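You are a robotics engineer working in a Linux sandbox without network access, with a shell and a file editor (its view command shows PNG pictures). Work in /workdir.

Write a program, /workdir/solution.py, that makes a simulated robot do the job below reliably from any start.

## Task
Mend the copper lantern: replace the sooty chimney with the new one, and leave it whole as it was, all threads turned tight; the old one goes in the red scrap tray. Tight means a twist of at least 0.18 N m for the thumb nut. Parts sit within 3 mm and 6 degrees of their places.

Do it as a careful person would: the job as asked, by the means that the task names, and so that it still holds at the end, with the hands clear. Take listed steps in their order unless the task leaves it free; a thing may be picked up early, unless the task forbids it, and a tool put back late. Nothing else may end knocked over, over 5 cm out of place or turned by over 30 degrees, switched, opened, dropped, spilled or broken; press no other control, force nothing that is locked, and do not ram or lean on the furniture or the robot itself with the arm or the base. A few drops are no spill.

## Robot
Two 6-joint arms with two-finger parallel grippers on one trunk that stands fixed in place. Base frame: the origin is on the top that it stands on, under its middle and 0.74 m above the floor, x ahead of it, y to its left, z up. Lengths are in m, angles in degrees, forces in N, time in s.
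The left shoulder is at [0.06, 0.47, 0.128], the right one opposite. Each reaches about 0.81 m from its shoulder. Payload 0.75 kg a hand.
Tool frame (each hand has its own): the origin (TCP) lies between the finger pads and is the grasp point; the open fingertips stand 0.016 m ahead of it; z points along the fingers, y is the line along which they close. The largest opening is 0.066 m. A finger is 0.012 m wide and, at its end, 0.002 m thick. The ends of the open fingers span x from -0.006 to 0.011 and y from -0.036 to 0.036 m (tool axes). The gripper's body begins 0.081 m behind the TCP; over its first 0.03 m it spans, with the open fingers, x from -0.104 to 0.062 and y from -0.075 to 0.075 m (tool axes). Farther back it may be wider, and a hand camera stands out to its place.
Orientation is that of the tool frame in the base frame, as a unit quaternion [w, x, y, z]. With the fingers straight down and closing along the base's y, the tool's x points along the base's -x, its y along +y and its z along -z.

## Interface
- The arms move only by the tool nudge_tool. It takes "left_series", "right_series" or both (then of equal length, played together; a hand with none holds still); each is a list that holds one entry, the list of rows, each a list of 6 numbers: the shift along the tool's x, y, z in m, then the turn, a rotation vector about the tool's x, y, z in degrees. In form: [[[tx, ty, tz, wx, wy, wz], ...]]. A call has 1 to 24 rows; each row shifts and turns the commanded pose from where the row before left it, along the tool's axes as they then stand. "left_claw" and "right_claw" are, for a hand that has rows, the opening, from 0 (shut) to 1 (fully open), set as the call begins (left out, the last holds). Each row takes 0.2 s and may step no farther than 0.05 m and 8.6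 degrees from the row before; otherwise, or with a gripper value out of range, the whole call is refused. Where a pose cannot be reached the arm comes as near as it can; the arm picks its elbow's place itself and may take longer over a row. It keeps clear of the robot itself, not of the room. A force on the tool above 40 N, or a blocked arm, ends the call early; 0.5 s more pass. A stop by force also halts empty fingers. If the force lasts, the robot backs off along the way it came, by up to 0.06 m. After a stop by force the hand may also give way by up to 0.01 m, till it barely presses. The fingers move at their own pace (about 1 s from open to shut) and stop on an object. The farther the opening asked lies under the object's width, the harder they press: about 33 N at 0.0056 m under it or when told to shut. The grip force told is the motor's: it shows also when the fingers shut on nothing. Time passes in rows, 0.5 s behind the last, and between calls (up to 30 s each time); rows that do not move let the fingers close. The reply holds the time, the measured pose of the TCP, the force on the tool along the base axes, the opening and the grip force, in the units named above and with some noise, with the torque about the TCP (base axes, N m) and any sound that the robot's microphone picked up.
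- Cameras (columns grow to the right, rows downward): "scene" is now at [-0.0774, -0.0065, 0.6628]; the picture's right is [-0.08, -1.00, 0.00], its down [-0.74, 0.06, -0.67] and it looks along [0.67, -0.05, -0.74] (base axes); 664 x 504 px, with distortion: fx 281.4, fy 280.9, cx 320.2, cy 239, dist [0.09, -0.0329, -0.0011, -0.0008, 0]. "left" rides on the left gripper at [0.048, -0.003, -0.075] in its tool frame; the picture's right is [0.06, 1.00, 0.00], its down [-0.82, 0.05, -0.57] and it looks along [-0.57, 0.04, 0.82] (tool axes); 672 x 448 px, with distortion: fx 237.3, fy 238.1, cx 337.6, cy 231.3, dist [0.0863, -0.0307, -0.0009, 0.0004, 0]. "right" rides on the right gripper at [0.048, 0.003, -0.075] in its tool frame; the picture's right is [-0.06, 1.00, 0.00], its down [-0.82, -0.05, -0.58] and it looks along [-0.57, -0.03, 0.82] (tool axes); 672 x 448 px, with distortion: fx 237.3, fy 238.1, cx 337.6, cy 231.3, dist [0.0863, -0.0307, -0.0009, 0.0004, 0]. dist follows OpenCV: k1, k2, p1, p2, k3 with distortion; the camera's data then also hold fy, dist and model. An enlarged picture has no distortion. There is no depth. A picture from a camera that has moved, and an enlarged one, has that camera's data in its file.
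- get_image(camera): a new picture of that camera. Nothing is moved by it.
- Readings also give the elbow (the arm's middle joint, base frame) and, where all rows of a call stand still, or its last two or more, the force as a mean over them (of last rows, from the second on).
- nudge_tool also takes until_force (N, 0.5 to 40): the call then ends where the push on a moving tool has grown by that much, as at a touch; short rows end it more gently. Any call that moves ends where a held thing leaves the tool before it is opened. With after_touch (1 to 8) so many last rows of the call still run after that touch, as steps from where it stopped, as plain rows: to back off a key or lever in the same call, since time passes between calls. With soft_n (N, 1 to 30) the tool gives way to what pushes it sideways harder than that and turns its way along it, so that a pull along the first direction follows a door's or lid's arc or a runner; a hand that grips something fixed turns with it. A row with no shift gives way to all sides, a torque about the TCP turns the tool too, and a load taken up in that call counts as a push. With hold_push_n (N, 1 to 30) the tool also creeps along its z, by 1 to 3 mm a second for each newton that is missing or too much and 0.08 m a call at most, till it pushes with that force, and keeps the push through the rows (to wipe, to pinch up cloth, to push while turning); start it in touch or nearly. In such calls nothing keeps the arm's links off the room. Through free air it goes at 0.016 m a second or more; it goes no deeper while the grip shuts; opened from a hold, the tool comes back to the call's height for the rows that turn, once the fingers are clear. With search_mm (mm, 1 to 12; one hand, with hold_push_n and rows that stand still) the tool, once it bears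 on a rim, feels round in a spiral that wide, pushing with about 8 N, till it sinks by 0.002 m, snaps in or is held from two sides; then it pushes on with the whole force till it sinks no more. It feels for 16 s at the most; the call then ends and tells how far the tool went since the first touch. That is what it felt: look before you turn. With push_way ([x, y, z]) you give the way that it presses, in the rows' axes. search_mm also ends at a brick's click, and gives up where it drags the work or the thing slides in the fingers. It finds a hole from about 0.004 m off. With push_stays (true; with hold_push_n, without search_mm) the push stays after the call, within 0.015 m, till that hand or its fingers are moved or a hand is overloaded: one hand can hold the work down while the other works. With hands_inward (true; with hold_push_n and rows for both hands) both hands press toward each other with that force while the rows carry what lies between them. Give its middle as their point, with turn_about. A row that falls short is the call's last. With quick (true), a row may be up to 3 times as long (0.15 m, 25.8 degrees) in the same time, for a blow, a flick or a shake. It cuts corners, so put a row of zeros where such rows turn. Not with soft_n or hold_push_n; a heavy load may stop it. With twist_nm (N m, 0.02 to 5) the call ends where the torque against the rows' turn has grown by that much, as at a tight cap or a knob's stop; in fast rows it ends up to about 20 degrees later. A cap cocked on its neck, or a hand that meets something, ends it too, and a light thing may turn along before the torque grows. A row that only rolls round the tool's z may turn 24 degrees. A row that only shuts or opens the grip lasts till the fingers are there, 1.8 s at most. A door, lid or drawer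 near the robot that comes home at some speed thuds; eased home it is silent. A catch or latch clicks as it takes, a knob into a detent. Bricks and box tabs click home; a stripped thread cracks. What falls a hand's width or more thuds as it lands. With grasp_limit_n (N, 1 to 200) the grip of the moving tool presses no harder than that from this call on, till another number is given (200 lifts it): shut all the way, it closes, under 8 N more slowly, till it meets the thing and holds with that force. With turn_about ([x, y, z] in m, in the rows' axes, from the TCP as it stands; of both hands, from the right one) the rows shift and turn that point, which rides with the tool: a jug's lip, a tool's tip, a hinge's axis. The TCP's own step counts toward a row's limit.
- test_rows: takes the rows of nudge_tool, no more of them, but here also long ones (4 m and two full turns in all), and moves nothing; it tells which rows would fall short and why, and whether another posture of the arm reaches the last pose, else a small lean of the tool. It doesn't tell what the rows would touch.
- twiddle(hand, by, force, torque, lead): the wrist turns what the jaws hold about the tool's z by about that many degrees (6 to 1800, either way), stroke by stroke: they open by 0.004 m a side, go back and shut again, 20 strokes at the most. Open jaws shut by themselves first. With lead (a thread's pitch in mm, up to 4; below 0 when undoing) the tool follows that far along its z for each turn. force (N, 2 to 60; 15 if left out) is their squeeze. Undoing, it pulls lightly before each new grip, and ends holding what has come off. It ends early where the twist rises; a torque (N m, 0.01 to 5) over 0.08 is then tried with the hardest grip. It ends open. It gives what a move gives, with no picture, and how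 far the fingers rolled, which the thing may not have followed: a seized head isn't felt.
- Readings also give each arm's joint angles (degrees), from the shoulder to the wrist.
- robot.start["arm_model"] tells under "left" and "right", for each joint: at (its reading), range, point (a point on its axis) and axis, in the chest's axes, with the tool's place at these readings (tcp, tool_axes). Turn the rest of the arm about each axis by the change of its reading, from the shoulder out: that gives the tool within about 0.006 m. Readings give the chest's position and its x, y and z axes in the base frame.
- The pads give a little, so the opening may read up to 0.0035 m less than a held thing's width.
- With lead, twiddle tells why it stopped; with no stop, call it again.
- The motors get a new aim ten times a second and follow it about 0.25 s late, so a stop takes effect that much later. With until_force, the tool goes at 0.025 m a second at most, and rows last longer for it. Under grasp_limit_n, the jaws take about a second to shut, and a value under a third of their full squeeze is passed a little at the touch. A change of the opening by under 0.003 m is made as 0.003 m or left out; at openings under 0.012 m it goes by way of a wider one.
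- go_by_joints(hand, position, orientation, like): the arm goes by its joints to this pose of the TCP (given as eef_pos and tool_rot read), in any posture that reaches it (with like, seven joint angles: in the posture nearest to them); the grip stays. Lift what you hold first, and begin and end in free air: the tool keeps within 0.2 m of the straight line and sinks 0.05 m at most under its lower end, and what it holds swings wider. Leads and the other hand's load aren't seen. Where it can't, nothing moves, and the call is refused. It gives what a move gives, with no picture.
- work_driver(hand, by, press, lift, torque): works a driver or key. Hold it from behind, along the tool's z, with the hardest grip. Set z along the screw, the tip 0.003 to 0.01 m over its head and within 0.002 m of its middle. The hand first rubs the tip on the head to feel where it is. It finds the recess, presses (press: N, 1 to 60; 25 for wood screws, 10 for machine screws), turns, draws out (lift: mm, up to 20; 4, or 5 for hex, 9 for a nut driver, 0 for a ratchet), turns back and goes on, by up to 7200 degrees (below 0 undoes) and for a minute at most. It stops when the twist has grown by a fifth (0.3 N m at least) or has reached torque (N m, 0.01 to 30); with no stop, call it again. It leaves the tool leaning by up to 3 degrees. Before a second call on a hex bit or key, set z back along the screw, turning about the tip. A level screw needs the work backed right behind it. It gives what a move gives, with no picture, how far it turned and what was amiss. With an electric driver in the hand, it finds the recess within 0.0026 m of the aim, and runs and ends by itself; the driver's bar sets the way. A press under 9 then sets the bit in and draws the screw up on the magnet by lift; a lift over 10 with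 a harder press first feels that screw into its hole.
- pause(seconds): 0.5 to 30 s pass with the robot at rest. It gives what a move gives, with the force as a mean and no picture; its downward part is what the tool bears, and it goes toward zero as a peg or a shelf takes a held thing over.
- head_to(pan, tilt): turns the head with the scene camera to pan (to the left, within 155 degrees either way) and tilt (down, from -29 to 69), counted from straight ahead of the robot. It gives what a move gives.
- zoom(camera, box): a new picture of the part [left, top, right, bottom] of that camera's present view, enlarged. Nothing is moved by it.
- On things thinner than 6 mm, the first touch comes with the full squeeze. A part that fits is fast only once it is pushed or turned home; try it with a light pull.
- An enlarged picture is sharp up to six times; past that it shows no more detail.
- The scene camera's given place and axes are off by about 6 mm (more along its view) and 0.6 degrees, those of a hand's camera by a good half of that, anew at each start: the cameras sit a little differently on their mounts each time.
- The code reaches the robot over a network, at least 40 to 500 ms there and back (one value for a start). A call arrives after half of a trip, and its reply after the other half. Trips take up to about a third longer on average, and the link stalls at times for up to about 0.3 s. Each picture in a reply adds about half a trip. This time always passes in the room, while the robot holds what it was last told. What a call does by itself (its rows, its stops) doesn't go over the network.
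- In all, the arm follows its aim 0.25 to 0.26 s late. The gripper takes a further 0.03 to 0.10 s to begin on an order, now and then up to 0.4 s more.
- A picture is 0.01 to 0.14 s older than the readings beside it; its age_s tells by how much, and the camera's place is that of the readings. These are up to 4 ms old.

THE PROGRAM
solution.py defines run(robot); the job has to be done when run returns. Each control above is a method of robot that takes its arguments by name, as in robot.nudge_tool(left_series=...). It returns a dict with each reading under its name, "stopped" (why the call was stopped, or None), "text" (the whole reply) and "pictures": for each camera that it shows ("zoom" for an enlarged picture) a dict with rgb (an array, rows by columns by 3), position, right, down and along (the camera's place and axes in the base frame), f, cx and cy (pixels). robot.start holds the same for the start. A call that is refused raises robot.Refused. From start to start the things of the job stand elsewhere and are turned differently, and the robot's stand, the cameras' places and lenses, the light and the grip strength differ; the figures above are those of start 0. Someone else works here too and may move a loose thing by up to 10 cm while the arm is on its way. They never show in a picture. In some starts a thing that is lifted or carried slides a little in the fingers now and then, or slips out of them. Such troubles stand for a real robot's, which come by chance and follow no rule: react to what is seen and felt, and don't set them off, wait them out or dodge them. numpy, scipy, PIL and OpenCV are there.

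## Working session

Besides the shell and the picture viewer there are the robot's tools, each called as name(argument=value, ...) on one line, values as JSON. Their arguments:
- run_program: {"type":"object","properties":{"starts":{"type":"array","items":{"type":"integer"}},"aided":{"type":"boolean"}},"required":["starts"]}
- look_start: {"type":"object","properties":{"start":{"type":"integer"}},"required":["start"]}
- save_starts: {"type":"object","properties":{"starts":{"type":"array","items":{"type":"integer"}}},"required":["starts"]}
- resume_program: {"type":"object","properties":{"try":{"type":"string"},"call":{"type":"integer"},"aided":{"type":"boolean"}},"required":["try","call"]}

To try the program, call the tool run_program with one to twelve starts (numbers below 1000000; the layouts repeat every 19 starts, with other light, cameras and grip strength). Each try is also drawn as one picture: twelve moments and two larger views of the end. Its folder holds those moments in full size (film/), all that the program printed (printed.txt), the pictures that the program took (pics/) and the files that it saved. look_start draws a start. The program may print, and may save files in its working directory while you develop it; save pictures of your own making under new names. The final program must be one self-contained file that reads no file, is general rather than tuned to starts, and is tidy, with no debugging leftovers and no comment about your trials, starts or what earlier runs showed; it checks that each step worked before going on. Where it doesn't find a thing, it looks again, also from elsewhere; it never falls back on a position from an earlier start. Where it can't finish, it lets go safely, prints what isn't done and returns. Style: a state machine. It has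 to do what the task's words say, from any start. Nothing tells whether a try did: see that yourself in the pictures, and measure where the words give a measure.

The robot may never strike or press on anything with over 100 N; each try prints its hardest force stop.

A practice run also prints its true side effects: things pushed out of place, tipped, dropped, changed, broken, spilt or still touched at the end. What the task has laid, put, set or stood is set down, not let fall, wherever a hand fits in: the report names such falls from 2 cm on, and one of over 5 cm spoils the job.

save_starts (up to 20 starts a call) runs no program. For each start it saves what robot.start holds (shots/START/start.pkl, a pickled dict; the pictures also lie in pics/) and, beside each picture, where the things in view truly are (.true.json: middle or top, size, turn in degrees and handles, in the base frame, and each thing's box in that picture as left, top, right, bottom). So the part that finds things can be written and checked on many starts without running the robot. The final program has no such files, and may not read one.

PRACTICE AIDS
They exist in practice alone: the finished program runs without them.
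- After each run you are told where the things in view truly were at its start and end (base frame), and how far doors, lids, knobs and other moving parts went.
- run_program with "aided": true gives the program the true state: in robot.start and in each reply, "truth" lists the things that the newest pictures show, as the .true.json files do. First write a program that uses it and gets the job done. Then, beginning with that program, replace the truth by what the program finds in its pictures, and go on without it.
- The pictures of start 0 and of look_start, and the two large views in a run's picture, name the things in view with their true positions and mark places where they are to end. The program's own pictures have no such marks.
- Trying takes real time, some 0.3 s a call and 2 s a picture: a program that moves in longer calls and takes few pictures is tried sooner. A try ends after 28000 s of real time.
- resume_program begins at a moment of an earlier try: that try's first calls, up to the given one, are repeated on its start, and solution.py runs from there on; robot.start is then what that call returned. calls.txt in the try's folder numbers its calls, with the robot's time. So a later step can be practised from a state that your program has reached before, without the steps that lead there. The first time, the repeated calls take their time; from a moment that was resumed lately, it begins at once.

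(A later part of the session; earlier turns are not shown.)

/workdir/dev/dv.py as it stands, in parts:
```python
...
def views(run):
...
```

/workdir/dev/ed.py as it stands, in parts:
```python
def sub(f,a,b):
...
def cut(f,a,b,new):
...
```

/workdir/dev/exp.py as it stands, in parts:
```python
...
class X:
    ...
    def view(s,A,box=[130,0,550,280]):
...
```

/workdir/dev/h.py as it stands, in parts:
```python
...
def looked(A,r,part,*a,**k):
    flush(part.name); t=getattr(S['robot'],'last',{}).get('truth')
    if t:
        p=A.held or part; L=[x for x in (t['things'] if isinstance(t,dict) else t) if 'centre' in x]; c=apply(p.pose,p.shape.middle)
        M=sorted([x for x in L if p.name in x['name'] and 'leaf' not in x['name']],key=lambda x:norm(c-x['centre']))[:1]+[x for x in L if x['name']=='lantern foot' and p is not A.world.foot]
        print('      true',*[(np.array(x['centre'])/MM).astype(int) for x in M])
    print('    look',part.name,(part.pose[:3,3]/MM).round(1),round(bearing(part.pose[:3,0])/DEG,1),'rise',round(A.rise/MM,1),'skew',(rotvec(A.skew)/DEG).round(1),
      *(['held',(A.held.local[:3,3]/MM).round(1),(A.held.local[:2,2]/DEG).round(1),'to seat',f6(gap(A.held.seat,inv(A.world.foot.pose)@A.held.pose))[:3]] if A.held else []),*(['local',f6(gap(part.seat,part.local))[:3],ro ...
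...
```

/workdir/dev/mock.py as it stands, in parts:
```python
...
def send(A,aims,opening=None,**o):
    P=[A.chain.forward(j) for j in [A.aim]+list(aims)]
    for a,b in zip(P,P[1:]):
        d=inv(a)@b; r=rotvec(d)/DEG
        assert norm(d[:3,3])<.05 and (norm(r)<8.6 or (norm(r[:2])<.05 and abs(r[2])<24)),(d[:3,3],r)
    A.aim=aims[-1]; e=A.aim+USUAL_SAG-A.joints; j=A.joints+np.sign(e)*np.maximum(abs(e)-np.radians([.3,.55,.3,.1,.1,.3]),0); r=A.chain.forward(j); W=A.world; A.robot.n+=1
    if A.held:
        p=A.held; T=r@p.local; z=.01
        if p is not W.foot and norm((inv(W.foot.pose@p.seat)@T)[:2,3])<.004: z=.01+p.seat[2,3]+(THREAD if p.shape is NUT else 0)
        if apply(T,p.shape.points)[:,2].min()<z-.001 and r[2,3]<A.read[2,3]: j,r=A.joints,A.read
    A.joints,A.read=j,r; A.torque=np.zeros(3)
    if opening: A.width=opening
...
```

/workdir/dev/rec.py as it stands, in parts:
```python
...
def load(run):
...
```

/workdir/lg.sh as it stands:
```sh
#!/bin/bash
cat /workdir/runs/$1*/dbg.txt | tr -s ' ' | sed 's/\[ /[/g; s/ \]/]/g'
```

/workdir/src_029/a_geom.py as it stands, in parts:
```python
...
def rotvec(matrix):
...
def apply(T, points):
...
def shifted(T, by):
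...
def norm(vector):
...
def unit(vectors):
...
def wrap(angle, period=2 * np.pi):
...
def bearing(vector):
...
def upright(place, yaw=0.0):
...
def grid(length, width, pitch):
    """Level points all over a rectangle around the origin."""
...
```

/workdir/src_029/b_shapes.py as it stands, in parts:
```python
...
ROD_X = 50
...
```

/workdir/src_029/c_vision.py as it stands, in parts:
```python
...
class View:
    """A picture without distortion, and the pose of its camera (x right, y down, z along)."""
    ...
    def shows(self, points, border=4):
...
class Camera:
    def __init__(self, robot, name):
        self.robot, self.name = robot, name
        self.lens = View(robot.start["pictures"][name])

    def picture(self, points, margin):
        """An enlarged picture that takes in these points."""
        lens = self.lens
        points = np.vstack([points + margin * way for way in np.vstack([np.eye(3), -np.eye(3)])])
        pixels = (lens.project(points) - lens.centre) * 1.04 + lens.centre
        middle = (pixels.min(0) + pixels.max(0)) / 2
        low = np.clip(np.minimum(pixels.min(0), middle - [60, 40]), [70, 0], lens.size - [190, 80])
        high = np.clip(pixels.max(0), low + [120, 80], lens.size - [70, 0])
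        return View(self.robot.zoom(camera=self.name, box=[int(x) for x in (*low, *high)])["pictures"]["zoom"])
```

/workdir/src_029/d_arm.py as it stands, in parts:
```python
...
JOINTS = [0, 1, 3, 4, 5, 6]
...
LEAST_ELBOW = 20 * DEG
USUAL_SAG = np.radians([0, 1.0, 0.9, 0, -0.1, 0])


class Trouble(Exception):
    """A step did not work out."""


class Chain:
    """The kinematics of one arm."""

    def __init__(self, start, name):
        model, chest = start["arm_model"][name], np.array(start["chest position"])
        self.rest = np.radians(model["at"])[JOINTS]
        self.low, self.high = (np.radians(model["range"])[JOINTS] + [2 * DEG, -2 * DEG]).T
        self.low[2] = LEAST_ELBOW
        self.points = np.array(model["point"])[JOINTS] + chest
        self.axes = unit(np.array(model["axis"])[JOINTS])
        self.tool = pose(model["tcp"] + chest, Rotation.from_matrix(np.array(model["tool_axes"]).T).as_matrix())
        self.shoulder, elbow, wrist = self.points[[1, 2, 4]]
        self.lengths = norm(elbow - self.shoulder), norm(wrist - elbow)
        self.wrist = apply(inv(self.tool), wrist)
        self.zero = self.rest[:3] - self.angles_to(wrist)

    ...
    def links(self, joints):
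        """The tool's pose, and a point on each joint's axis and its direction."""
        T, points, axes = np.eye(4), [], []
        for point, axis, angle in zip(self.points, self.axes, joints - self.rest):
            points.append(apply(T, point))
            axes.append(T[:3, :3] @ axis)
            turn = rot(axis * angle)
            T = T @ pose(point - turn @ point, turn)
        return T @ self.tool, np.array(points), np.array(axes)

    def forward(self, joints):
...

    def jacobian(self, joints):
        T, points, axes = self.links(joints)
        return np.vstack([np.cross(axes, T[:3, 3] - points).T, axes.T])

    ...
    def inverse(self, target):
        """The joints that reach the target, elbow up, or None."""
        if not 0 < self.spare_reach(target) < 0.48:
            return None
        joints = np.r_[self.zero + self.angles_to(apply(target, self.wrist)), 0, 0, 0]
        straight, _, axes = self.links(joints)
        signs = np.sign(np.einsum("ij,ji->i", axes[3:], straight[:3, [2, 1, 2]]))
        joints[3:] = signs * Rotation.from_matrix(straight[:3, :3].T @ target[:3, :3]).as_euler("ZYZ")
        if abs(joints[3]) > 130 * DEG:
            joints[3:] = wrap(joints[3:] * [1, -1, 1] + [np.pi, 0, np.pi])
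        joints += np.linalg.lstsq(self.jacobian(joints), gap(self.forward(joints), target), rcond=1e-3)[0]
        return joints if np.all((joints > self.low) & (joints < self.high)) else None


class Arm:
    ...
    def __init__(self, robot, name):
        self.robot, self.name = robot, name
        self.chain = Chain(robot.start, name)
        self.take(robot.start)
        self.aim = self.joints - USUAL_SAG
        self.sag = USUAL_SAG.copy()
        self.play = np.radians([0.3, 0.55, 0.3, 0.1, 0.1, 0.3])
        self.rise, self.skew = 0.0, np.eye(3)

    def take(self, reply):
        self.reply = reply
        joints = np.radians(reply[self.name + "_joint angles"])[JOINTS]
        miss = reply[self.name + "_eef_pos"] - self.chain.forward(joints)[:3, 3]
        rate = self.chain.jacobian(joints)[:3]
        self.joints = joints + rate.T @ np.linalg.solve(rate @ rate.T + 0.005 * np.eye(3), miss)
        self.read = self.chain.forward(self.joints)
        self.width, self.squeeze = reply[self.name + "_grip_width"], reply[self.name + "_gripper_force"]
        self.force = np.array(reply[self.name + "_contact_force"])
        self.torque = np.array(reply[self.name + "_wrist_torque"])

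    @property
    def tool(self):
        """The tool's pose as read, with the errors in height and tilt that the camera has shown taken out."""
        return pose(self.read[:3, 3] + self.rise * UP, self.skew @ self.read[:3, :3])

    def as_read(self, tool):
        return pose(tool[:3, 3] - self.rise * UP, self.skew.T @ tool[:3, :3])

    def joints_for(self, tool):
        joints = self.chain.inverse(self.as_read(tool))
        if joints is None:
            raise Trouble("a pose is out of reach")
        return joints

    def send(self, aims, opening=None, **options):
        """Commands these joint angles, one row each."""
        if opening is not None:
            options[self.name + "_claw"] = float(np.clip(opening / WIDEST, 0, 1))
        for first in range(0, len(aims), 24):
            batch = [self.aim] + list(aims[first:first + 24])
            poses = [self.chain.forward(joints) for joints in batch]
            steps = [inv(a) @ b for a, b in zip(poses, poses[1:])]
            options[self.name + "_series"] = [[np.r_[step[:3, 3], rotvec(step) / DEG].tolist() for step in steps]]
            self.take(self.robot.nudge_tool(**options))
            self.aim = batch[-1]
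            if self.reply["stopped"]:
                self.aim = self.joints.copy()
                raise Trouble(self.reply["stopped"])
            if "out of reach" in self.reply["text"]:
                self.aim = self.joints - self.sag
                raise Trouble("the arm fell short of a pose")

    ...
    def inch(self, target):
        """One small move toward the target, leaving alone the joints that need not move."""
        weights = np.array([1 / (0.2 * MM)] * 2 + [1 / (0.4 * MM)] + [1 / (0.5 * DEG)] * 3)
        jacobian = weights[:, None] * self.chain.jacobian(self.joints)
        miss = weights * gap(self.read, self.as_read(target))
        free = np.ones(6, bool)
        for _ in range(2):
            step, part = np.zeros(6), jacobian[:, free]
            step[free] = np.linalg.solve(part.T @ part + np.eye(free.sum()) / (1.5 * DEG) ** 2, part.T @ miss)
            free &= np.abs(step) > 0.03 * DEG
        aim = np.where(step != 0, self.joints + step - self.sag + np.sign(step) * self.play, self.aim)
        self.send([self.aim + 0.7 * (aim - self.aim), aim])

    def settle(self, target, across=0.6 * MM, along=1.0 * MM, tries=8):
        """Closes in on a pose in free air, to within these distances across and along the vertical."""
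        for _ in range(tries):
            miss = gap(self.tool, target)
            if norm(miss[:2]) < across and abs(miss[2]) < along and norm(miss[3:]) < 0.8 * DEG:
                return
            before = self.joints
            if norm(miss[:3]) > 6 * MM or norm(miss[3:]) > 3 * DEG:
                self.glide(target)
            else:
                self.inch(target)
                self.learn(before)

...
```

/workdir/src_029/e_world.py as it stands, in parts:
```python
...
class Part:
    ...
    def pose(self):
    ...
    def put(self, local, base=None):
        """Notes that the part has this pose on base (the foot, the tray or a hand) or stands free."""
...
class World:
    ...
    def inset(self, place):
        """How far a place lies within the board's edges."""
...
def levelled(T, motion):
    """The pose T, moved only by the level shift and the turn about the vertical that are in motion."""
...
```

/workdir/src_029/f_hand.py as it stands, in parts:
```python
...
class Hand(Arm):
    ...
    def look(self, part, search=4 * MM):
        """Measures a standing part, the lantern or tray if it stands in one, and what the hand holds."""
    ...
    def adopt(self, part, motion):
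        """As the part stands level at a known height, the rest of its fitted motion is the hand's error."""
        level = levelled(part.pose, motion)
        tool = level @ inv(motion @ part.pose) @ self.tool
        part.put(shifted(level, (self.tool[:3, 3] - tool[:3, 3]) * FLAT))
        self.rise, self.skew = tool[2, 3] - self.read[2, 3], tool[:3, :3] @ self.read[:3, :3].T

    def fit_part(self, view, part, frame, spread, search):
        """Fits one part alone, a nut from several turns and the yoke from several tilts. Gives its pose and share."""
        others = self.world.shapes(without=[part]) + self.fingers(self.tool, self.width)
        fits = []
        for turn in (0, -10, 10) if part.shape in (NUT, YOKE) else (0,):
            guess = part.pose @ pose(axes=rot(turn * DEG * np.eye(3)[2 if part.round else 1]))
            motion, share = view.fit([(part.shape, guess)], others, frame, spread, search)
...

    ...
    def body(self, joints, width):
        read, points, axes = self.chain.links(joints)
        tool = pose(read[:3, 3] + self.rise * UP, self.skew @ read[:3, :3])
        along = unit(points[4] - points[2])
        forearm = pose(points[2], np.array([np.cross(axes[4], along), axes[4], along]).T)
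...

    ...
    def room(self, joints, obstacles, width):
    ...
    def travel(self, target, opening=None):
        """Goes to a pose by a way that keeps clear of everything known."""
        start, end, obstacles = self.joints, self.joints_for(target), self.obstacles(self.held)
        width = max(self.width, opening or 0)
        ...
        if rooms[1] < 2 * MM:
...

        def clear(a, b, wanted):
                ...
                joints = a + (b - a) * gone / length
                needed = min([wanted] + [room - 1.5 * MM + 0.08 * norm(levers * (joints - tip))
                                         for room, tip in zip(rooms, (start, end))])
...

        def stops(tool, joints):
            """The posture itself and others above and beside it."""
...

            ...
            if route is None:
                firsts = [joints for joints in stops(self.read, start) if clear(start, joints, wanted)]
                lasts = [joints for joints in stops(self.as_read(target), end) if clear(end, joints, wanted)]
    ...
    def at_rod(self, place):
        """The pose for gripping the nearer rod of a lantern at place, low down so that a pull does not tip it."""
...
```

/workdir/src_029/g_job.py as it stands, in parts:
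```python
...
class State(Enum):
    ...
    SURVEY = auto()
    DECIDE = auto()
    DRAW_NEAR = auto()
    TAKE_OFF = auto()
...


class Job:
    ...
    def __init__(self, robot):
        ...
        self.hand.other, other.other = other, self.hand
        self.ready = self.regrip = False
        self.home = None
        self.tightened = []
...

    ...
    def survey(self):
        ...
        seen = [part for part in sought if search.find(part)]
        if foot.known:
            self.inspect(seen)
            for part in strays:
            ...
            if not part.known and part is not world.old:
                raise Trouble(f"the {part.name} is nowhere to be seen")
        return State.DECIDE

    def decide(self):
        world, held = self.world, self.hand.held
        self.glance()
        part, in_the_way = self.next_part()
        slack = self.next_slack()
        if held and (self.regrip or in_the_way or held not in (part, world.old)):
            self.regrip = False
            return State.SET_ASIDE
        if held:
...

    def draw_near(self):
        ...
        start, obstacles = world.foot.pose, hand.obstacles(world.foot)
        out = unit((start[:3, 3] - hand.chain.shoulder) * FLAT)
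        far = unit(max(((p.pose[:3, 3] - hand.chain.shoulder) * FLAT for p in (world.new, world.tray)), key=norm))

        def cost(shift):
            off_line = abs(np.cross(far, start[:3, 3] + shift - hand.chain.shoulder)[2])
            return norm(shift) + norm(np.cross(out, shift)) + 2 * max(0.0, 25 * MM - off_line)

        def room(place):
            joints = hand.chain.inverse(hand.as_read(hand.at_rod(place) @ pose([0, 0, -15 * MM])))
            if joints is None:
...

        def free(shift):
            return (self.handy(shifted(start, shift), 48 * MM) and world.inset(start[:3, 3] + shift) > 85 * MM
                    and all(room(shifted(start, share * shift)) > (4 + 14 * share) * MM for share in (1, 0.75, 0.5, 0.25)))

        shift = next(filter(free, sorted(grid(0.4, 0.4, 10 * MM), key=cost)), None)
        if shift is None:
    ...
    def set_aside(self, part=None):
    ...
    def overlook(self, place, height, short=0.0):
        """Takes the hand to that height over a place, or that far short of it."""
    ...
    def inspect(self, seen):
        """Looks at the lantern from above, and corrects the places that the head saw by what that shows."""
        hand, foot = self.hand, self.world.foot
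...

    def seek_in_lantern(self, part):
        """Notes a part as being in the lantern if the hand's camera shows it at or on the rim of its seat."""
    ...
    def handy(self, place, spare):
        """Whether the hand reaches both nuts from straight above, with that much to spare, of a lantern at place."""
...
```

```bash
cd /workdir; ./lg.sh 030_start4 | sed -n '/KEEP 373$/,/KEEP 414/p' | grep -v FIND | cut -c1-170 | sed 's/ lag \[[^]]*\]//; s/ Tz.*//' ; ./lg.sh 030_start0 | sed -n '/KEEP 384$/,/recover 644/p' | grep -vE "FIND|^ #" | cut -c1-170
```

```text
KEEP 373
MISSES globe
===== SCRAP 587.1 cpu 84
PICK sooty chimney [103. -89. 10.] yaw 9 lean 45
 #375 592.6 r travel/sweep 4 [95.5 -133.1 126.8] F [0.8 6.9 -0.3]
 #376 595.3 r travel/sweep 10 [103.5 -116.8 181.9] F [2.1 4.2 0.5]
 #377 597.4 r travel/sweep 6 [103. -114.6 94.9] F [0.2 0.4 -0.4]
 travel 2.4 s
 fit 67 225 0.92 [-0. 0.1 -0. -0. 0. -0.3]
 true [106 -95 46] [264 -85 100]
 look sooty chimney [99.9 -92.3 10.] 59.1 rise -0.0 skew [-0.6 1.2 -0.1]
 #379 599.1 r settle/glide 3 [103.8 -108.9 90.] F [-0.5 -5. 0.]
 #380 600.2 r seize/settle 2 [100.3 -109. 91.4] F [1.4 4.6 -1.4]
 fit 68 280 0.93 [0. -0. 0. -0. 0. -0.2]
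 true [106 -95 46] [264 -85 100]
 look sooty chimney [99.8 -92.8 10.] 58.3 rise 0.3 skew [-0.6 1.2 -0.1]
 #382 602.1 r settle/glide 4 [101.3 -99.2 77.2] F [-0.4 -4.6 1.7]
 #383 603.2 r seize/settle 2 [98.8 -97.9 78.8] F [-0.6 -4.5 -0.6]
 #384 604.6 r seize/settle 2 [98.6 -97.3 77.1] F [-1. -4.2 0.1]
 #385 605.7 r seize/settle 2 [100.8 -97.5 76.9] F [-0.9 -4.8 -0.4]
 #386 606.8 r seize/settle 2 [100. -96.7 75.5] F [0.6 -4.4 2.2]
 #387 608.6 r shut/relax 4 [98.7 -96.7 75.7] F [-1. 1.7 -0.1]
 #388 610.0 r settle/glide 3 [99.6 -97.2 86.8] F [-0.5 -0.5 -2.5]
KEEP 388
===== SCRAP 610.0 cpu 87
PLACE sooty chimney [-32. -18. 4.] scrap tray yaw -3
 #390 617.6 r travel/sweep 13 [152. -121.4 339.1] F [-0.5 -0.2 -3.9]
 #391 621.3 r travel/sweep 15 [492.8 16.4 152.1] F [-6. -7.6 -1.9]
 #392 622.8 r travel/sweep 4 [530.8 51.6 117.4] F [-9. -10.1 -2.4]
 travel 4.0 s
 fit 69 198 0.9 [-1.2 0.7 0.4 0.7 -0.1 -0.3]
 fit 69 250 0.79 [-14.3 -12. -0. 0. 0. 0.3]
 true [540 47 85] [264 -85 100]
 look scrap tray [530.6 76.1 10.] 47.3 rise 0.3 skew [-0.6 1.2 -0.1] held [43.1 0.1 49.3] [-39.9 -0.1] to seat [254.3 -162.4 4.]
 #394 625.1 r settle/glide 4 [519.4 37.9 102.9] F [7.5 9.9 -1.4]
 #395 626.4 r settle/glide 3 [520.1 38.3 111.1] F [-1.4 -0.9 -3.5]
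 #396 627.9 r place/glide 4 [521.1 38.8 102.9] F [1.2 1.7 5.5]
 #397 628.9 r place/creep 2 [521.2 38.4 102.9] F [-6.3 -8.5 0.7]
 #398 630.0 r place/creep 2 [521.2 38.6 102.8] F [2.2 0.8 5.]
SCRAP: the sooty chimney does not touch down where it should
===== recover 630.0
 #401 635.0 r back_off/glide 11 [521.1 38.9 165.9] F [-0.7 -1.9 -3.4]
===== survey 635.0
 #402 640.3 r travel/sweep 23 [273.6 -471.1 366.4] F [4.4 0.4 3.2]
 travel 0.1 s
 fit 70 534 0.71 [-6.9 -5.3 0. 0.5 0.5 10.7]
 fit 71 338 0.78 [-1.3 -10.8 -0. -0.8 0.3 -0.6]
 fit 72 120 0.88 [-1.1 -1.6 -0. 0.3 -0.4 0.]
 fit 73 207 0.6 [1.2 -1.8 -0. 0.1 -0.6 -0.]
 fit 74 217 0.72 [-3.3 -1.5 -0. -0.2 0. -0.]
 fit 75 110 0.86 [-1.1 -5.2 -0. -0. 0.1 -11.5]
 fit 76 74 0.89 [-3. -1.5 -0. 0. -0. 0.]
 fit 77 62 0.88 [-4.4 -0.1 -0. 0. 0. -0.]
 #412 651.9 r travel/sweep 17 [247.5 -99.8 311.1] F [-2.9 -7.8 -7.1]
 travel 0.1 s
 fit 78 195 0.84 [0. 0.2 -1.2 -2.4 1.4 0.2]
 fit 78 47 0.9 [14.5 -2.2 3.7 1.1 2.5 0.3]
 true [240 -122 288] [264 -85 99]
 look lantern [283.9 -85.5 10.] 59.0 rise -4.8 skew [-1.7 -1.4 -0.1] held [44.6 0.1 48.5] [-41.8 -0.1] to seat [-76.1 18.4 210.3]
 fit 79 257 0.82 [-0.1 0. 0.2 0.2 0.1 0.3]
 fit 79 62 0.94 [-0.2 0.1 0.1 -0.1 -0.1 0.]
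 true [240 -122 288] [264 -85 99]
 look lantern [281.3 -84.5 10.] 59.1 rise -4.9 skew [-1.4 -1.1 -0.1] held [44.5 0.1 48.4] [-41.7 0.] to seat [-75.4 16.2 210.1]
KEEP 414
KEEP 384
===== SCRAP 583.0 cpu 108
PICK sooty chimney [101. -243. 10.] yaw -70 lean 65
 travel 2.4 s
 fit 72 168 0.84 [-7.2 12.8 3.8 2.4 0.5 -1.2]
 true [94 -242 46] [272 -85 100]
 look sooty chimney [94. -231.5 10.] 48.9 rise -4.2 skew [-2.3 1.8 -0.1]
 fit 73 199 0.88 [-0.1 -0. 0. 0. -0.3 0.]
 true [94 -242 46] [272 -85 100]
 look sooty chimney [93.2 -232.1 10.] 48.7 rise -4.3 skew [-2.3 2.5 -0.]
KEEP 397
===== SCRAP 603.0 cpu 111
PLACE sooty chimney [32. 18. 4.] scrap tray yaw -13
 travel 4.9 s
 fit 74 119 0.86 [0.7 0.9 -0.1 -1.8 1. -0.]
 fit 74 214 0.58 [6.2 6. 0. 0. -0. -2.6]
 true [395 210 72] [272 -85 100]
 look scrap tray [431.7 218.2 10.] 136.3 rise -4.3 skew [-2.3 2.5 -0.] held [55.3 -0.6 29.8] [-52.7 0.4] to seat [314.6 54.7 -15.4]
SCRAP: the scrap tray is not where it was
===== recover 615.9
===== survey 621.2
 travel 1.5 s
 fit 75 519 0.8 [-7.1 -2.6 0. -0.1 -0.2 15.2]
 fit 76 399 0.8 [-1. -1.3 0. -0.8 0.1 6.7]
 fit 77 122 0.73 [-1. -1.1 0. -0. 0.4 0.]
 fit 78 157 0.4 [-1.3 2.8 -0. -0.1 0.1 0.1]
 fit 79 183 0.47 [0.7 0.2 -0. -0. 0. -7.1]
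 fit 80 321 0.76 [-1.9 0.9 0. -0. -0. -0.]
 fit 81 165 0.91 [-2.1 -0.4 0. -0.3 -0. -2.3]
 fit 82 76 0.88 [-3.3 0. 0. -0.1 -0.1 -0.]
 fit 83 64 0.88 [-3. -0.3 0. -0. -0.1 -0.]
 travel 0.1 s
 fit 84 112 0.92 [-1.6 -2.7 2.5 0.6 -0.1 -0.5]
 fit 84 0 0.0 [0. 0. 0. 0. 0. 0.]
 true [241 -125 304] [272 -85 100]
 look lantern [264. -91.6 10.] 60.2 rise -4.3 skew [-2.3 2.5 -0.] held [58.3 0. 28.] [-52.5 -0.2] to seat [-75.2 -0.5 239.5]
SURVEY: the lantern is not where it was
===== recover 644.7
```

```bash
cd /workdir; cat > dev/kin.py <<'EOF'
import sys; sys.path[:0]=['/workdir/src','/workdir/dev']
from g_job import *
import pickle,glob
np.set_printoptions(suppress=True,linewidth=200,precision=1)
def stream(fn):
    f=open(fn,'rb')
    while True:
        try: yield pickle.load(f)
        except Exception: return
NM=dict(FOOT=['lantern foot'],TRAY=['red scrap tray'],YOKE=['brass yoke'],NUT=['thumb nut'],COWL=['copper cowl'],GLOBE=['ribbed amber globe'],CHIMNEY=['new chimney','sooty chimney'])
def data(run,first=0):
    run='/workdir/runs/'+run
    L=list(stream(run+'/log.pkl')); D=[]
    s0=pickle.load(open('/workdir/shots/7/start.pkl','rb'))
    ch=Chain(L[0][2] if 'arm_model' in L[0][2] else s0,'right')
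    for v in stream(run+'/views.pkl'):
        k=v['call']-first
        if k>=len(L) or L[k][0]!='zoom' or L[k][1]['camera']!='right' or v['tag'].startswith(('find','calib','-')): continue
        t=L[k][2].get('truth'); t=t['things'] if isinstance(t,dict) else t
        if not t: continue
        rs=[d for _,_,d in L[k::-1][:12] if 'right_joint angles' in d]
        q=np.radians(rs[0]['right_joint angles'])[JOINTS]
        way=np.zeros(6)
        for d in rs[1:]:
            dq=q-np.radians(d['right_joint angles'])[JOINTS]; way=np.where((way==0)&(abs(dq)>0.5*DEG),np.sign(dq),way)
        pic=L[k][2]['pictures']['zoom']; given=inv(ch.forward(q))@pose(pic['position'],Rotation.from_matrix(np.array([pic['right'],pic['down'],pic['along']]).T).as_matrix())
        F=[f for f in v['fits'] if f['spread'][1]>0.0006][:1]
        held=[f['things'][0][0] for f in v['fits'] if f['spread'][1]<0.0006]
        for f in F:
            name,T=f['things'][0]; sh=eval(name)
            if f['share']<0.6: continue
            X=f['M']@T; c=apply(X,sh.middle)
            C=sorted([x for x in t if x['name'] in NM[name]],key=lambda x:norm(c-x['centre']))
            if not C or norm(c-C[0]['centre'])>0.05: continue
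            yaw=C[0]['yaw']*DEG; yaw=bearing(X[:3,0])+wrap(yaw-bearing(X[:3,0]),np.pi)
            D.append(dict(k=v['k'],q=q,way=way,name=name,cam=inv(f['pose'])@X,true=upright([*C[0]['centre'][:2],.01],yaw),given=given,share=f['share'],held=held,mount=None))
    return ch,D
if __name__=='__main__':
    A={r:data(r) for r in['030_start0','030_start4','030_start12','030_start8','022_start13','022_start6']}
    ch,D=data('027_start13',354); A['022_start13'][1].extend(D[:22])
    pickle.dump(A,open('/workdir/v/kin.pkl','wb')); print({r:len(a[1]) for r,a in A.items()})
EOF
python dev/kin.py; cat > t.py <<'EOF'
import sys; sys.path[:0]=['dev']
from kin import *
A=pickle.load(open('v/kin.pkl','rb'))
for r in ['030_start0','030_start12','030_start8']:
    ch,D=A[r]; print(r); last=None
    for d in D:
        if d['name'] not in('FOOT',): continue
        if last is not None and abs(d['q']-last).max()<6*DEG: continue
        last=d['q']
        R=ch.forward(d['q']); T=d['true']@inv(d['cam'])@inv(d['given']); g=gap(R,T)
        print(d['k'],(d['q']/DEG).round(),np.r_[g[:3]/MM,g[3:]/DEG],'dq',np.linalg.solve(ch.jacobian(d['q']),g)/DEG,round(d['share'],2))
EOF
python t.py | tr -s ' '
```

```text
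{'030_start0': 40, '030_start4': 64, '030_start12': 53, '030_start8': 10, '022_start13': 91, '022_start6': 35}
030_start0
4 [ 63. 24. 53. -0. 103. 0.] [-1. 1. -0.4 1.1 2.1 0.9] dq [-0.8 0. 0. 2.4 -0.1 -1.2] 0.82
11 [ 66. 11. 148. 6. -53. -5.] [ 4.6 -5.2 2.3 1.5 3.1 -5.2] dq [ 2. -0.9 0.3 7.5 0.5 0.7] 0.68
16 [62. 14. 69. -1. 96. -0.] [-1.6 1.1 -0.3 1.2 2. 0.9] dq [-0.8 -0.1 0.1 2.4 -0.2 -1.4] 0.84
18 [ 61. 29. 49. -3. 102. 0.] [-1. 0.9 -0.9 1.2 2.1 1.1] dq [-0.8 -0.1 0.2 2.4 -0.3 -1.4] 0.89
35 [62. 6. 83. -2. 91. 1.] [-2.4 1.6 -1.3 1.2 2.1 0.3] dq [-0.8 -0. 0.2 2.4 -0.3 -1.1] 0.88
52 [61. 17. 65. -2. 97. 2.] [-1.5 0.9 -0.9 1.2 2.1 0.6] dq [-0.9 -0.1 0.2 2.4 -0.3 -1.1] 0.84
54 [62. 17. 72. -3. 92. 4.] [-1.6 1.6 -0.9 1. 2.1 1. ] dq [-0.7 0.2 -0.2 2.3 0.1 -1.7] 0.81
59 [62. 16. 78. -3. 85. 4.] [-1.3 0.9 -1.5 1.2 2.1 0.1] dq [-0.9 0. 0.2 2.5 -0.3 -1.2] 0.81
67 [ 62. 18. 81. -2. 82. -27.] [-1.6 1.8 -1.4 1.3 1.9 -0. ] dq [-0.7 0. 0.2 2.3 -0.5 -1.1] 0.83
030_start12
4 [ 61. 24. 54. 0. 103. -0.] [-7.2 9.7 4.1 3.6 -1.3 3.1] dq [ 1.1 -2. 2.4 0.6 -4.2 -1.9] 0.9
6 [ 62. 14. 139. 6. -43. -4.] [-4.9 -3.2 14.9 1.9 -3.9 5. ] dq [-2.3 -1.7 2.1 -9.4 -3.8 2.3] 0.8
11 [ 60. 22. 60. 3. 102. -1.] [-7. 9.8 3.9 3.8 -1.3 2.5] dq [ 1.1 -1.9 2.1 0.6 -4.1 -1.6] 0.89
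13 [ 61. 33. 44. -1. 108. -0.] [-7.2 9.5 3.1 3.7 -1.1 2.7] dq [ 1. -2.5 3.6 0.7 -4.8 -1.5] 0.94
30 [61. 9. 80. 0. 94. -0.] [-7.2 10.1 3. 3.6 -1.2 2.7] dq [ 1.3 -1.5 1.3 0.6 -3.6 -1.4] 0.92
47 [61. 15. 68. -1. 95. -2.] [-7.4 9.4 4.5 3.5 -1.4 2.6] dq [ 1.2 -1.8 1.9 0.5 -3.8 -1.3] 0.89
57 [61. 20. 75. -1. 89. -2.] [-7.6 10.6 3.2 3.5 -1.1 2.6] dq [ 1.2 -1.6 1.6 0.6 -3.7 -1.4] 0.89
62 [ 61. 20. 78. -1. 85. -32.] [-8.1 10.6 2. 3.5 -1.1 2.6] dq [ 1.3 -1.5 1.8 0.7 -3.9 -1.4] 0.86
81 [ 62. 17. 52. 0. 115. -0.] [-19.6 14.4 11.6 2.4 -2.9 2.6] dq [ 4. -1.1 -0.9 -1.4 -1.5 0.9] 0.92
030_start8
4 [ 63. 24. 53. 0. 103. 0.] [-3.9 11.3 -2.6 0.3 -4.7 3.5] dq [ 2.8 -0.2 0.9 -4.1 -3.1 -1.7] 0.86
```

```bash
cd /workdir; cat > t.py <<'EOF'
import sys; sys.path[:0]=['dev']
from kin import *
from scipy.optimize import least_squares
A=pickle.load(open('v/kin.pkl','rb'))
def tau(ch,q):
    T,p,a=ch.links(q)
    masses=[(0.6,(p[1]+p[2])/2,1),(0.7,(p[2]+p[4])/2,3),(0.6,apply(T,[0,0,-.12]),5)]
    return np.array([sum(m*np.cross(c-p[j],-9.81*UP)@a[j] for m,c,k in masses if k>=j) for j in range(6)])
def res(x,ch,D,mode):
    out=[]
    for d in D:
        dq=x[:6]*DEG
        if mode>0: dq=dq+np.r_[0,x[12],x[13],x[14],x[15],0]*d['tau']*DEG
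        if mode>1: dq=dq-x[16:22]*d['way']*DEG
        X=ch.forward(d['q']+dq)@d['given']@pose(x[6:9]*MM,rot(x[9:12]*DEG))@d['cam']
        m=pose(eval(d['name']).middle); g=gap(d['true']@m,X@m); g=np.r_[g[:3]/MM,g[3:]/DEG]
        w={'FOOT':[1,1,1,2,2,1],'TRAY':[0]*6,'YOKE':[1,1,.5,0,0,1]}.get(d['name'],[1,1,.5,0,0,0])
        out.append(g*w)
    return np.array(out)
for r,(ch,D) in A.items():
    E=[];last=None
    for d in D:
        d['tau']=tau(ch,d['q'])
        if E and abs(d['q']-E[-1]['q']).max()<8*DEG and d['name']==E[-1]['name'] and not d['held']: E[-1]=d
        elif not d['held']: E.append(d)
    for mode in (0,1,2):
        pri=np.r_[[2]*6,[3]*3,[.4]*3,[.5]*4,[.3]*6]
        s=least_squares(lambda x:np.r_[res(x,ch,E,mode).ravel(),x/pri*0.7],np.zeros(22),loss='soft_l1')
        R=res(s.x,ch,E,mode)
        print(r,len(E),mode,'cost',round(s.cost,1),'dq',s.x[:6],'mount',s.x[6:12],(s.x[12:16]*10).round(1) if mode else '',s.x[16:] if mode>1 else '','max',abs(R).max(0))
        if mode==0 and r in('030_start0','030_start12'):
            for d,e in zip(E,R):
                if abs(e).max()>2: print('    ',d['k'],d['name'],(d['q']/DEG).round(),e)
EOF
python t.py | tr -s ' '
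```

```text
030_start0 16 0 cost 12.8 dq [-0.7 -0.2 0.5 2.5 -0.7 -1. ] mount [-1.2 1.2 -0.4 0.3 -0.1 -0.1] max [1.8 1.6 0.7 1.1 3.4 1.8]
 12 FOOT [ 67. 13. 145. 4. -53. -3.] [ 0.7 0.9 -0.5 1.1 -3.4 1.8]
030_start0 16 1 cost 12.5 dq [-0.7 -0.3 0.4 2.5 -0.7 -1. ] mount [-1.2 1.4 -0.2 0.2 -0.1 -0.1] [0.2 0.7 0.6 4.7] max [1.7 1.5 0.8 1. 3.3 1.7]
030_start0 16 2 cost 11.6 dq [-0.7 -0.3 0.4 2.5 -0.7 -1. ] mount [-1.2 1.5 -0.3 0.2 -0.1 -0.1] [0.1 0.8 0.4 4.4] [ 0. 0. -0. 0. 0.1 -0.1] max [1.6 1.7 0.7 1.1 3.2 1.7]
030_start4 20 0 cost 19.9 dq [-1.3 -0.2 0.3 2.3 1.3 -1.9] mount [-6.2 3. -0.6 0.2 0.1 0. ] max [1.9 2. 1. 0.4 2.4 0.7]
030_start4 20 1 cost 18.0 dq [-1.2 -0.3 1.1 2.3 1.3 -1.8] mount [-6.5 2.7 0.2 0.4 0.1 0.1] [-0.1 -3.1 -1.9 -2.3] max [1.8 2.2 0.7 0.4 2. 0.9]
030_start4 20 2 cost 17.0 dq [-1.2 -0.3 1.4 2.2 1.3 -1.8] mount [-6.5 2.7 0.2 0.4 0.1 0.1] [-0.1 -4. -2.1 -2.4] [ 0.1 -0. -0. 0. 0. -0.2] max [1.9 2.2 0.7 0.4 1.9 0.9]
030_start12 18 0 cost 38.2 dq [ 0.4 -1. 1. 0.5 -3.3 -2.5] mount [ 6. -1.5 -1.7 -0.5 0.2 -0. ] max [2.6 5.5 2.8 0.5 0.7 0.6]
 7 FOOT [ 62. 19. 134. 2. -44. 2.] [ 2.6 0.8 -2.5 0.3 0.7 -0.6]
 29 NUT [ 44. 4. 119. -2. 60. 3.] [ 0.2 2.1 -0.2 -0. -0. 0. ]
 46 NUT [ 78. 4. 120. 1. 60. -1.] [ 1.4 -5.3 -0.6 0. 0. 0. ]
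 51 YOKE [48. 44. 52. -1. 83. 0.] [ 0.1 4.2 1. -0. -0. 0.2]
 61 GLOBE [44. 14. 90. -2. 80. 1.] [ 0.5 3. -0.1 -0. -0. -0. ]
 63 FOOT [ 61. 20. 80. -0. 83. -32.] [ 0.7 -3.9 0.9 0.3 0. 0. ]
 66 CHIMNEY [83. 11. 98. 0. 74. 10.] [ 1.3 -5.3 0. 0. 0. -0. ]
 71 CHIMNEY [ 81. -7. 144. -29. -5. 28.] [-0.7 -5.5 -2.8 0. 0. 0. ]
030_start12 18 1 cost 33.2 dq [ 0.5 -2.1 1.3 0.5 -3.5 -2.4] mount [ 5.7 -1.6 -1.5 -0.3 0.2 -0. ] [ 1.8 -0.6 0.6 -1.4] max [2.5 5.4 1.2 0.7 0.6 0.6]
030_start12 18 2 cost 32.4 dq [ 0.4 -2.1 1.3 0.5 -3.4 -2.4] mount [ 5.9 -1.6 -1.4 -0.3 0.2 -0. ] [ 1.8 -0.6 0.3 -1.1] [-0. 0. 0. -0. -0.1 0.2] max [2.6 6. 1.4 0.6 0.3 0.5]
030_start8 1 0 cost 1.7 dq [ 2.6 0.2 0.1 -3.8 -2.6 -1.4] mount [ 0.1 -1.3 0.4 -0.1 -0.1 -0.1] max [0. 0. 0.1 0.1 0.3 0.2]
030_start8 1 1 cost 1.7 dq [ 2.6 0.1 0. -3.8 -2.6 -1.4] mount [ 0.1 -1.3 0.4 -0.1 -0.1 -0.1] [0.3 0.1 0. 0. ] max [0. 0. 0.1 0.1 0.3 0.2]
030_start8 1 2 cost 1.6 dq [ 2.6 0.1 0. -3.8 -2.5 -1.4] mount [ 0.1 -1.3 0.4 -0.1 -0.1 -0.1] [0.3 0.1 0. 0. ] [-0. -0. 0. 0.1 -0. -0. ] max [0. 0. 0.1 0.1 0.3 0.2]
022_start13 25 0 cost 23.6 dq [ 0.5 0.3 -0.3 -1. -1.3 -0.6] mount [ 4.8 -2.6 -0. -0. -0.9 -0.7] max [1.7 2.7 1.5 0.5 0.8 0.6]
022_start13 25 1 cost 23.1 dq [ 0.5 -0.3 0.2 -1. -1.4 -0.6] mount [ 4.8 -2.2 0.8 0.1 -0.9 -0.7] [ 0.8 -1.1 0.3 -0.5] max [1.8 2.6 1.4 0.5 0.9 0.6]
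022_start13 25 2 cost 22.7 dq [ 0.5 -0.4 0.1 -1. -1.4 -0.6] mount [ 5. -2.4 1. 0.1 -0.8 -0.6] [ 0.9 -1. 0.3 -0.6] [-0. 0. -0. 0. -0. 0.1] max [1.6 2.5 1.5 0.4 0.9 0.5]
022_start6 14 0 cost 17.5 dq [ 0.2 -0.1 0.4 -1.7 1. -1.8] mount [-6.3 0.9 2.1 0.6 0.4 0.2] max [1.4 3.2 2.3 0.7 0.6 0.4]
022_start6 14 1 cost 17.4 dq [ 0.2 0.2 0.4 -1.7 1.2 -1.8] mount [-6.4 0.7 1.8 0.5 0.4 0.2] [-0.3 -0.5 0.1 1.2] max [1.4 3.1 2.3 0.7 0.6 0.4]
022_start6 14 2 cost 16.2 dq [ 0.4 0.4 0.9 -1.6 0.8 -1.7] mount [-7.4 1.5 0.1 0.3 0.3 0.2] [-0.5 -1.9 -0. 0.9] [ 0.1 -0. 0. 0.1 0.2 -0. ] max [1.2 3.4 2.3 0.7 0.6 0.4]
```

```bash
cd /workdir; cat > t.py <<'EOF'
import sys,re; sys.path[:0]=['dev']
from ed import *
f='src/d_arm.py'
sub(f,"USUAL_SAG = np.radians([0, 1.0, 0.9, 0, -0.1, 0])\n","""USUAL_SAG = np.radians([0, 1.0, 0.9, 0, -0.1, 0])

# How far the joints may truly be off their readings (variances): throughout, and from posture to posture.
LASTING_ERROR = np.diag(np.radians([0, 0.6, 0.7, 2.5, 2.2, 1.7]) ** 2)
PASSING_ERROR = np.diag(np.radians([0, 0.15, 0.15, 0.4, 0.4, 0.4]) ** 2)
""")
sub(f,'''    """The kinematics of one arm."""
''','''    """The kinematics of one arm whose joints are off their readings by offsets."""
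''')
sub(f,"        self.rest = np.radians(model[\"at\"])[JOINTS]\n","        self.rest, self.offsets = np.radians(model[\"at\"])[JOINTS], np.zeros(6)\n")
sub(f,"zip(self.points, self.axes, joints - self.rest)","zip(self.points, self.axes, joints + self.offsets - self.rest)")
sub(f,"""    def jacobian(self, joints):
        T, points, axes = self.links(joints)
        return np.vstack([np.cross(axes, T[:3, 3] - points).T, axes.T])""","""    def jacobian(self, joints, point=(0, 0, 0)):
        T, points, axes = self.links(joints)
        return np.vstack([np.cross(axes, apply(T, point) - points).T, axes.T])""")
sub(f,"straight, _, axes = self.links(joints)","straight, _, axes = self.links(joints - self.offsets)")
sub(f,"        joints += np.linalg.lstsq(","        joints -= self.offsets\n        joints += np.linalg.lstsq(")
sub(f,"        self.chain = Chain(robot.start, name)\n","        self.motors, self.chain = Chain(robot.start, name), Chain(robot.start, name)\n")
sub(f,"        self.rise, self.skew = 0.0, np.eye(3)\n","        self.errors = self.next_errors = np.zeros(6), LASTING_ERROR\n")
sub(f,"""- self.chain.forward(joints)[:3, 3]
        rate = self.chain.jacobian(joints)[:3]""","""- self.motors.forward(joints)[:3, 3]
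        rate = self.motors.jacobian(joints)[:3]""")
sub(f,"self.read = self.chain.forward(self.joints)","self.read = self.motors.forward(self.joints)")
cut(f,"    @property\n    def tool(self):","        if joints is None:\n            raise Trouble(\"a pose",'''    @property
    def tool(self):
        return self.chain.forward(self.joints)

    def correct(self, point, miss):
        """Sets the joints' offsets so that a point that rides with the tool rises and tilts by miss (a Kalman step)."""
        mean, doubt = self.errors
        rates = self.chain.jacobian(self.joints, point)[2:5]
        gain = rates.T @ np.linalg.inv(rates @ (doubt + PASSING_ERROR) @ rates.T)
        step = gain @ (miss + rates @ (self.chain.offsets - mean))
        self.chain.offsets = mean + (doubt + PASSING_ERROR) @ step
        self.next_errors = mean + doubt @ step, doubt - doubt @ gain @ rates @ doubt + 0.03 * PASSING_ERROR

    def move_on(self):
        """Keeps what the last correction in this posture says about the lasting offsets, and drops the rest."""
        self.errors = self.next_errors
        self.chain.offsets = self.errors[0]

    def joints_for(self, tool):
        joints = self.chain.inverse(tool)
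''')
sub(f,"poses = [self.chain.forward(joints) for joints in batch]","poses = [self.motors.forward(joints) for joints in batch]")
sub(f,"gap(self.read, self.as_read(target))","gap(self.tool, target)")
f='src/f_hand.py'
cut(f,"        level = levelled(part.pose, motion)\n","    def fit_part(",'''        seen = inv(self.tool) @ motion @ part.pose
        self.correct(seen[:3, 3], gap(motion @ part.pose, levelled(part.pose, motion))[2:5])
        part.put(levelled(part.pose, self.tool @ seen @ inv(part.pose)))

''')
sub(f,"""        read, points, axes = self.chain.links(joints)
        tool = pose(read[:3, 3] + self.rise * UP, self.skew @ read[:3, :3])
""","""        tool, points, axes = self.chain.links(joints)
""")
sub(f,"        start, end, obstacles = self.joints,","        self.move_on()\n        start, end, obstacles = self.joints,")
sub(f,"+ 0.08 * norm(levers","+ 6 * wanted * norm(levers")
sub(f,"stops(self.read, start)","stops(self.tool, start)")
s=open(f).read(); s=re.sub(r"self\.as_read\((\w+)\)",r"\1",s); open(f,'w').write(s)
f='src/g_job.py'
sub(f,"hand.chain.inverse(hand.as_read(hand.at_rod(place) @ pose([0, 0, -15 * MM])))","hand.chain.inverse(hand.at_rod(place) @ pose([0, 0, -15 * MM]))")
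sub(f,"        self.ready = self.regrip = False\n","        self.ready = False\n")
sub(f,"    DECIDE = auto()\n","    UNLOAD = auto()\n    DECIDE = auto()\n")
sub(f,"        if foot.known:\n            self.inspect(seen)","        if foot.known and not hand.held:\n            self.inspect(seen)")
sub(f,"""is nowhere to be seen")
        return State.DECIDE

    def decide""","""is nowhere to be seen")
        return State.UNLOAD if hand.held else State.DECIDE

    def unload(self):
        self.set_aside()
        return State.SURVEY

    def decide""")
sub(f,"""        if held and (self.regrip or in_the_way or held not in (part, world.old)):
            self.regrip = False
""","""        if held and (in_the_way or held not in (part, world.old)):
""")
cut(f,'        """Looks at the lantern from above, and',"    def seek_in_lantern",'''        """Looks at the lantern from above, and corrects the head's camera and the places it saw by what that shows."""
        hand, foot = self.hand, self.world.foot
        before = foot.pose
        self.overlook(before[:3, 3], 0.235)
        hand.look(foot, 30 * MM)
        hand.look(foot)
        error = (foot.pose - before)[:3, 3]
        self.head.error = self.head.error + error
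        self.world.board = shifted(self.world.board, error)
        for part in seen:
            if part is not foot:
                part.put(shifted(part.pose, error))

''')
cut(f,"        out = unit((start[:3, 3] - hand.chain.shoulder) * FLAT)\n","        far = unit(max(","")
sub(f,"""        def cost(shift):
""","""        def turn(shift):
            \"\"\"How far the lantern may swing round as it trails the rod by which it is pulled.\"\"\"
            return abs(wrap(bearing(shift) - bearing(start[:3, 0]), np.pi)) * (1 - np.exp(-norm(shift) / (ROD_X * MM)))

        def cost(shift):
""")
sub(f,"norm(shift) + norm(np.cross(out, shift)) + 2 * max(0.0, 25 * MM - off_line)","norm(shift) + 0.3 * turn(shift) ** 2 + 2 * max(0.0, 25 * MM - off_line)")
sub(f,"""            return (self.handy(shifted(start, shift), 48 * MM) and world.inset(start[:3, 3] + shift) > 85 * MM
                    and all(room(shifted(start, share * shift)) > (4 + 14 * share) * MM""","""            return (turn(shift) < 24 * DEG and self.handy(shifted(start, shift), 46 * MM) and world.inset(start[:3, 3] + shift) > 85 * MM
                    and all(room(shifted(start, share * shift)) > (4 + 9 * share) * MM""")
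sub(f,"grid(0.4, 0.4, 10 * MM)","grid(0.3, 0.3, 5 * MM)")
f='src/c_vision.py'
sub(f,"        self.lens = View(robot.start[\"pictures\"][name])\n","        self.lens, self.error = View(robot.start[\"pictures\"][name]), np.zeros(3)\n")
sub(f,"""        return View(self.robot.zoom(camera=self.name, box=[int(x) for x in (*low, *high)])["pictures"]["zoom"])""","""        view = View(self.robot.zoom(camera=self.name, box=[int(x) for x in (*low, *high)])["pictures"]["zoom"])
        view.pose = shifted(view.pose, self.error)
        return view""")
sub('dev/h.py',"'rise',round(A.rise/MM,1),'skew',(rotvec(A.skew)/DEG).round(1),","'dq',(A.chain.offsets[1:]/DEG).round(1),")
EOF
python t.py; grep -n "as_read\|skew\|\.rise\|regrip" src/*.py dev/h.py dev/mock.py; sed -i 's/P=\[A.chain.forward/P=[A.motors.forward/' dev/mock.py; head -12 dev/mock.py | cut -c1-900; (timeout 560 python dev/mk.py 8 0 | grep -E "SLIDE|calls|:" > v/m1.txt &  timeout 560 python dev/mk.py 4 12 | grep -E "SLIDE|calls|:" > v/m2.txt; wait); cat v/m1.txt v/m2.txt
```

```text
src/g_job.py:207:        self.regrip = self.hand.held is not None
dev/h.py:112:    for k,v in dict(ready=True,regrip=False,drags={},tightened=[],troubles=Counter()).items(): vars(J).setdefault(k,v)
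"""Kinematic mock: no pictures; the world model is taken as true. Tests planning and control flow."""
import sys,pickle,time; sys.path[:0]=['/workdir/src','/workdir/dev']
import h
from h import *
LAY={0:((.29,-.035),(.417,.212,143),(.379,.052)),1:((.255,-.071),(.481,.014,45),(.392,.112)),3:((.255,-.071),(.416,.033,23),(.232,.058)),4:((.325,0),(.552,.085,45),(.4,.071)),
5:((.255,-.071),(.392,.013,57),(.332,.092)),6:((.255,-.071),(.481,.014,45),(.39,.066)),7:((.255,-.071),(.406,-.004,59),(.311,.081)),8:((.29,-.035),(.413,.151,127),(.18,-.062)),9:((.255,-.071),(.359,.136,8),(.138,-.12)),
10:((.255,-.071),(.481,.014,45),(.416,.104)),11:((.255,-.071),(.481,.014,45),(.348,.106)),12:((.325,0),(.552,.085,45),(.418,.097)),13:((.255,-.071),(.417,.011,114),(.266,.103)),15:((.255,-.071),(.481,.014,45),(.375,.093)),
17:((.255,-.071),(.42,.028,148),(.281,.088)),18:((.255,-.071),(.481,.014,45),(.322,.027))}
class Mock:
    class Refused(Exception): pass
    def __init__(s): s.start=pickle.load(open('/workdir/shots/7/start.pkl','rb')); s.n=0
    def __getattr__(s,n): return lambda **k:dict(s.start,stopped=None,text='')
SLIDE [290. -35.  10.] to [270. -95.  10.]
SLIDE [270. -95.  10.] to [290. -35.  10.]
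8 calls 559 moves 13 leans ['40'] cpu 108 
SLIDE [290. -35.  10.] to [240. -70.  10.]
SLIDE [240. -70.  10.] to [290. -35.  10.]
0 calls 582 moves 14 leans ['65', '20'] cpu 122 
SLIDE [325.   0.  10.] to [260. -80.  10.]
SLIDE [260. -80.  10.] to [325.   0.  10.]
4 calls 584 moves 14 leans ['50', '25'] cpu 115 
SLIDE [325.   0.  10.] to [260. -80.  10.]
SLIDE [260. -80.  10.] to [325.   0.  10.]
12 calls 583 moves 14 leans ['50', '35'] cpu 115 
```

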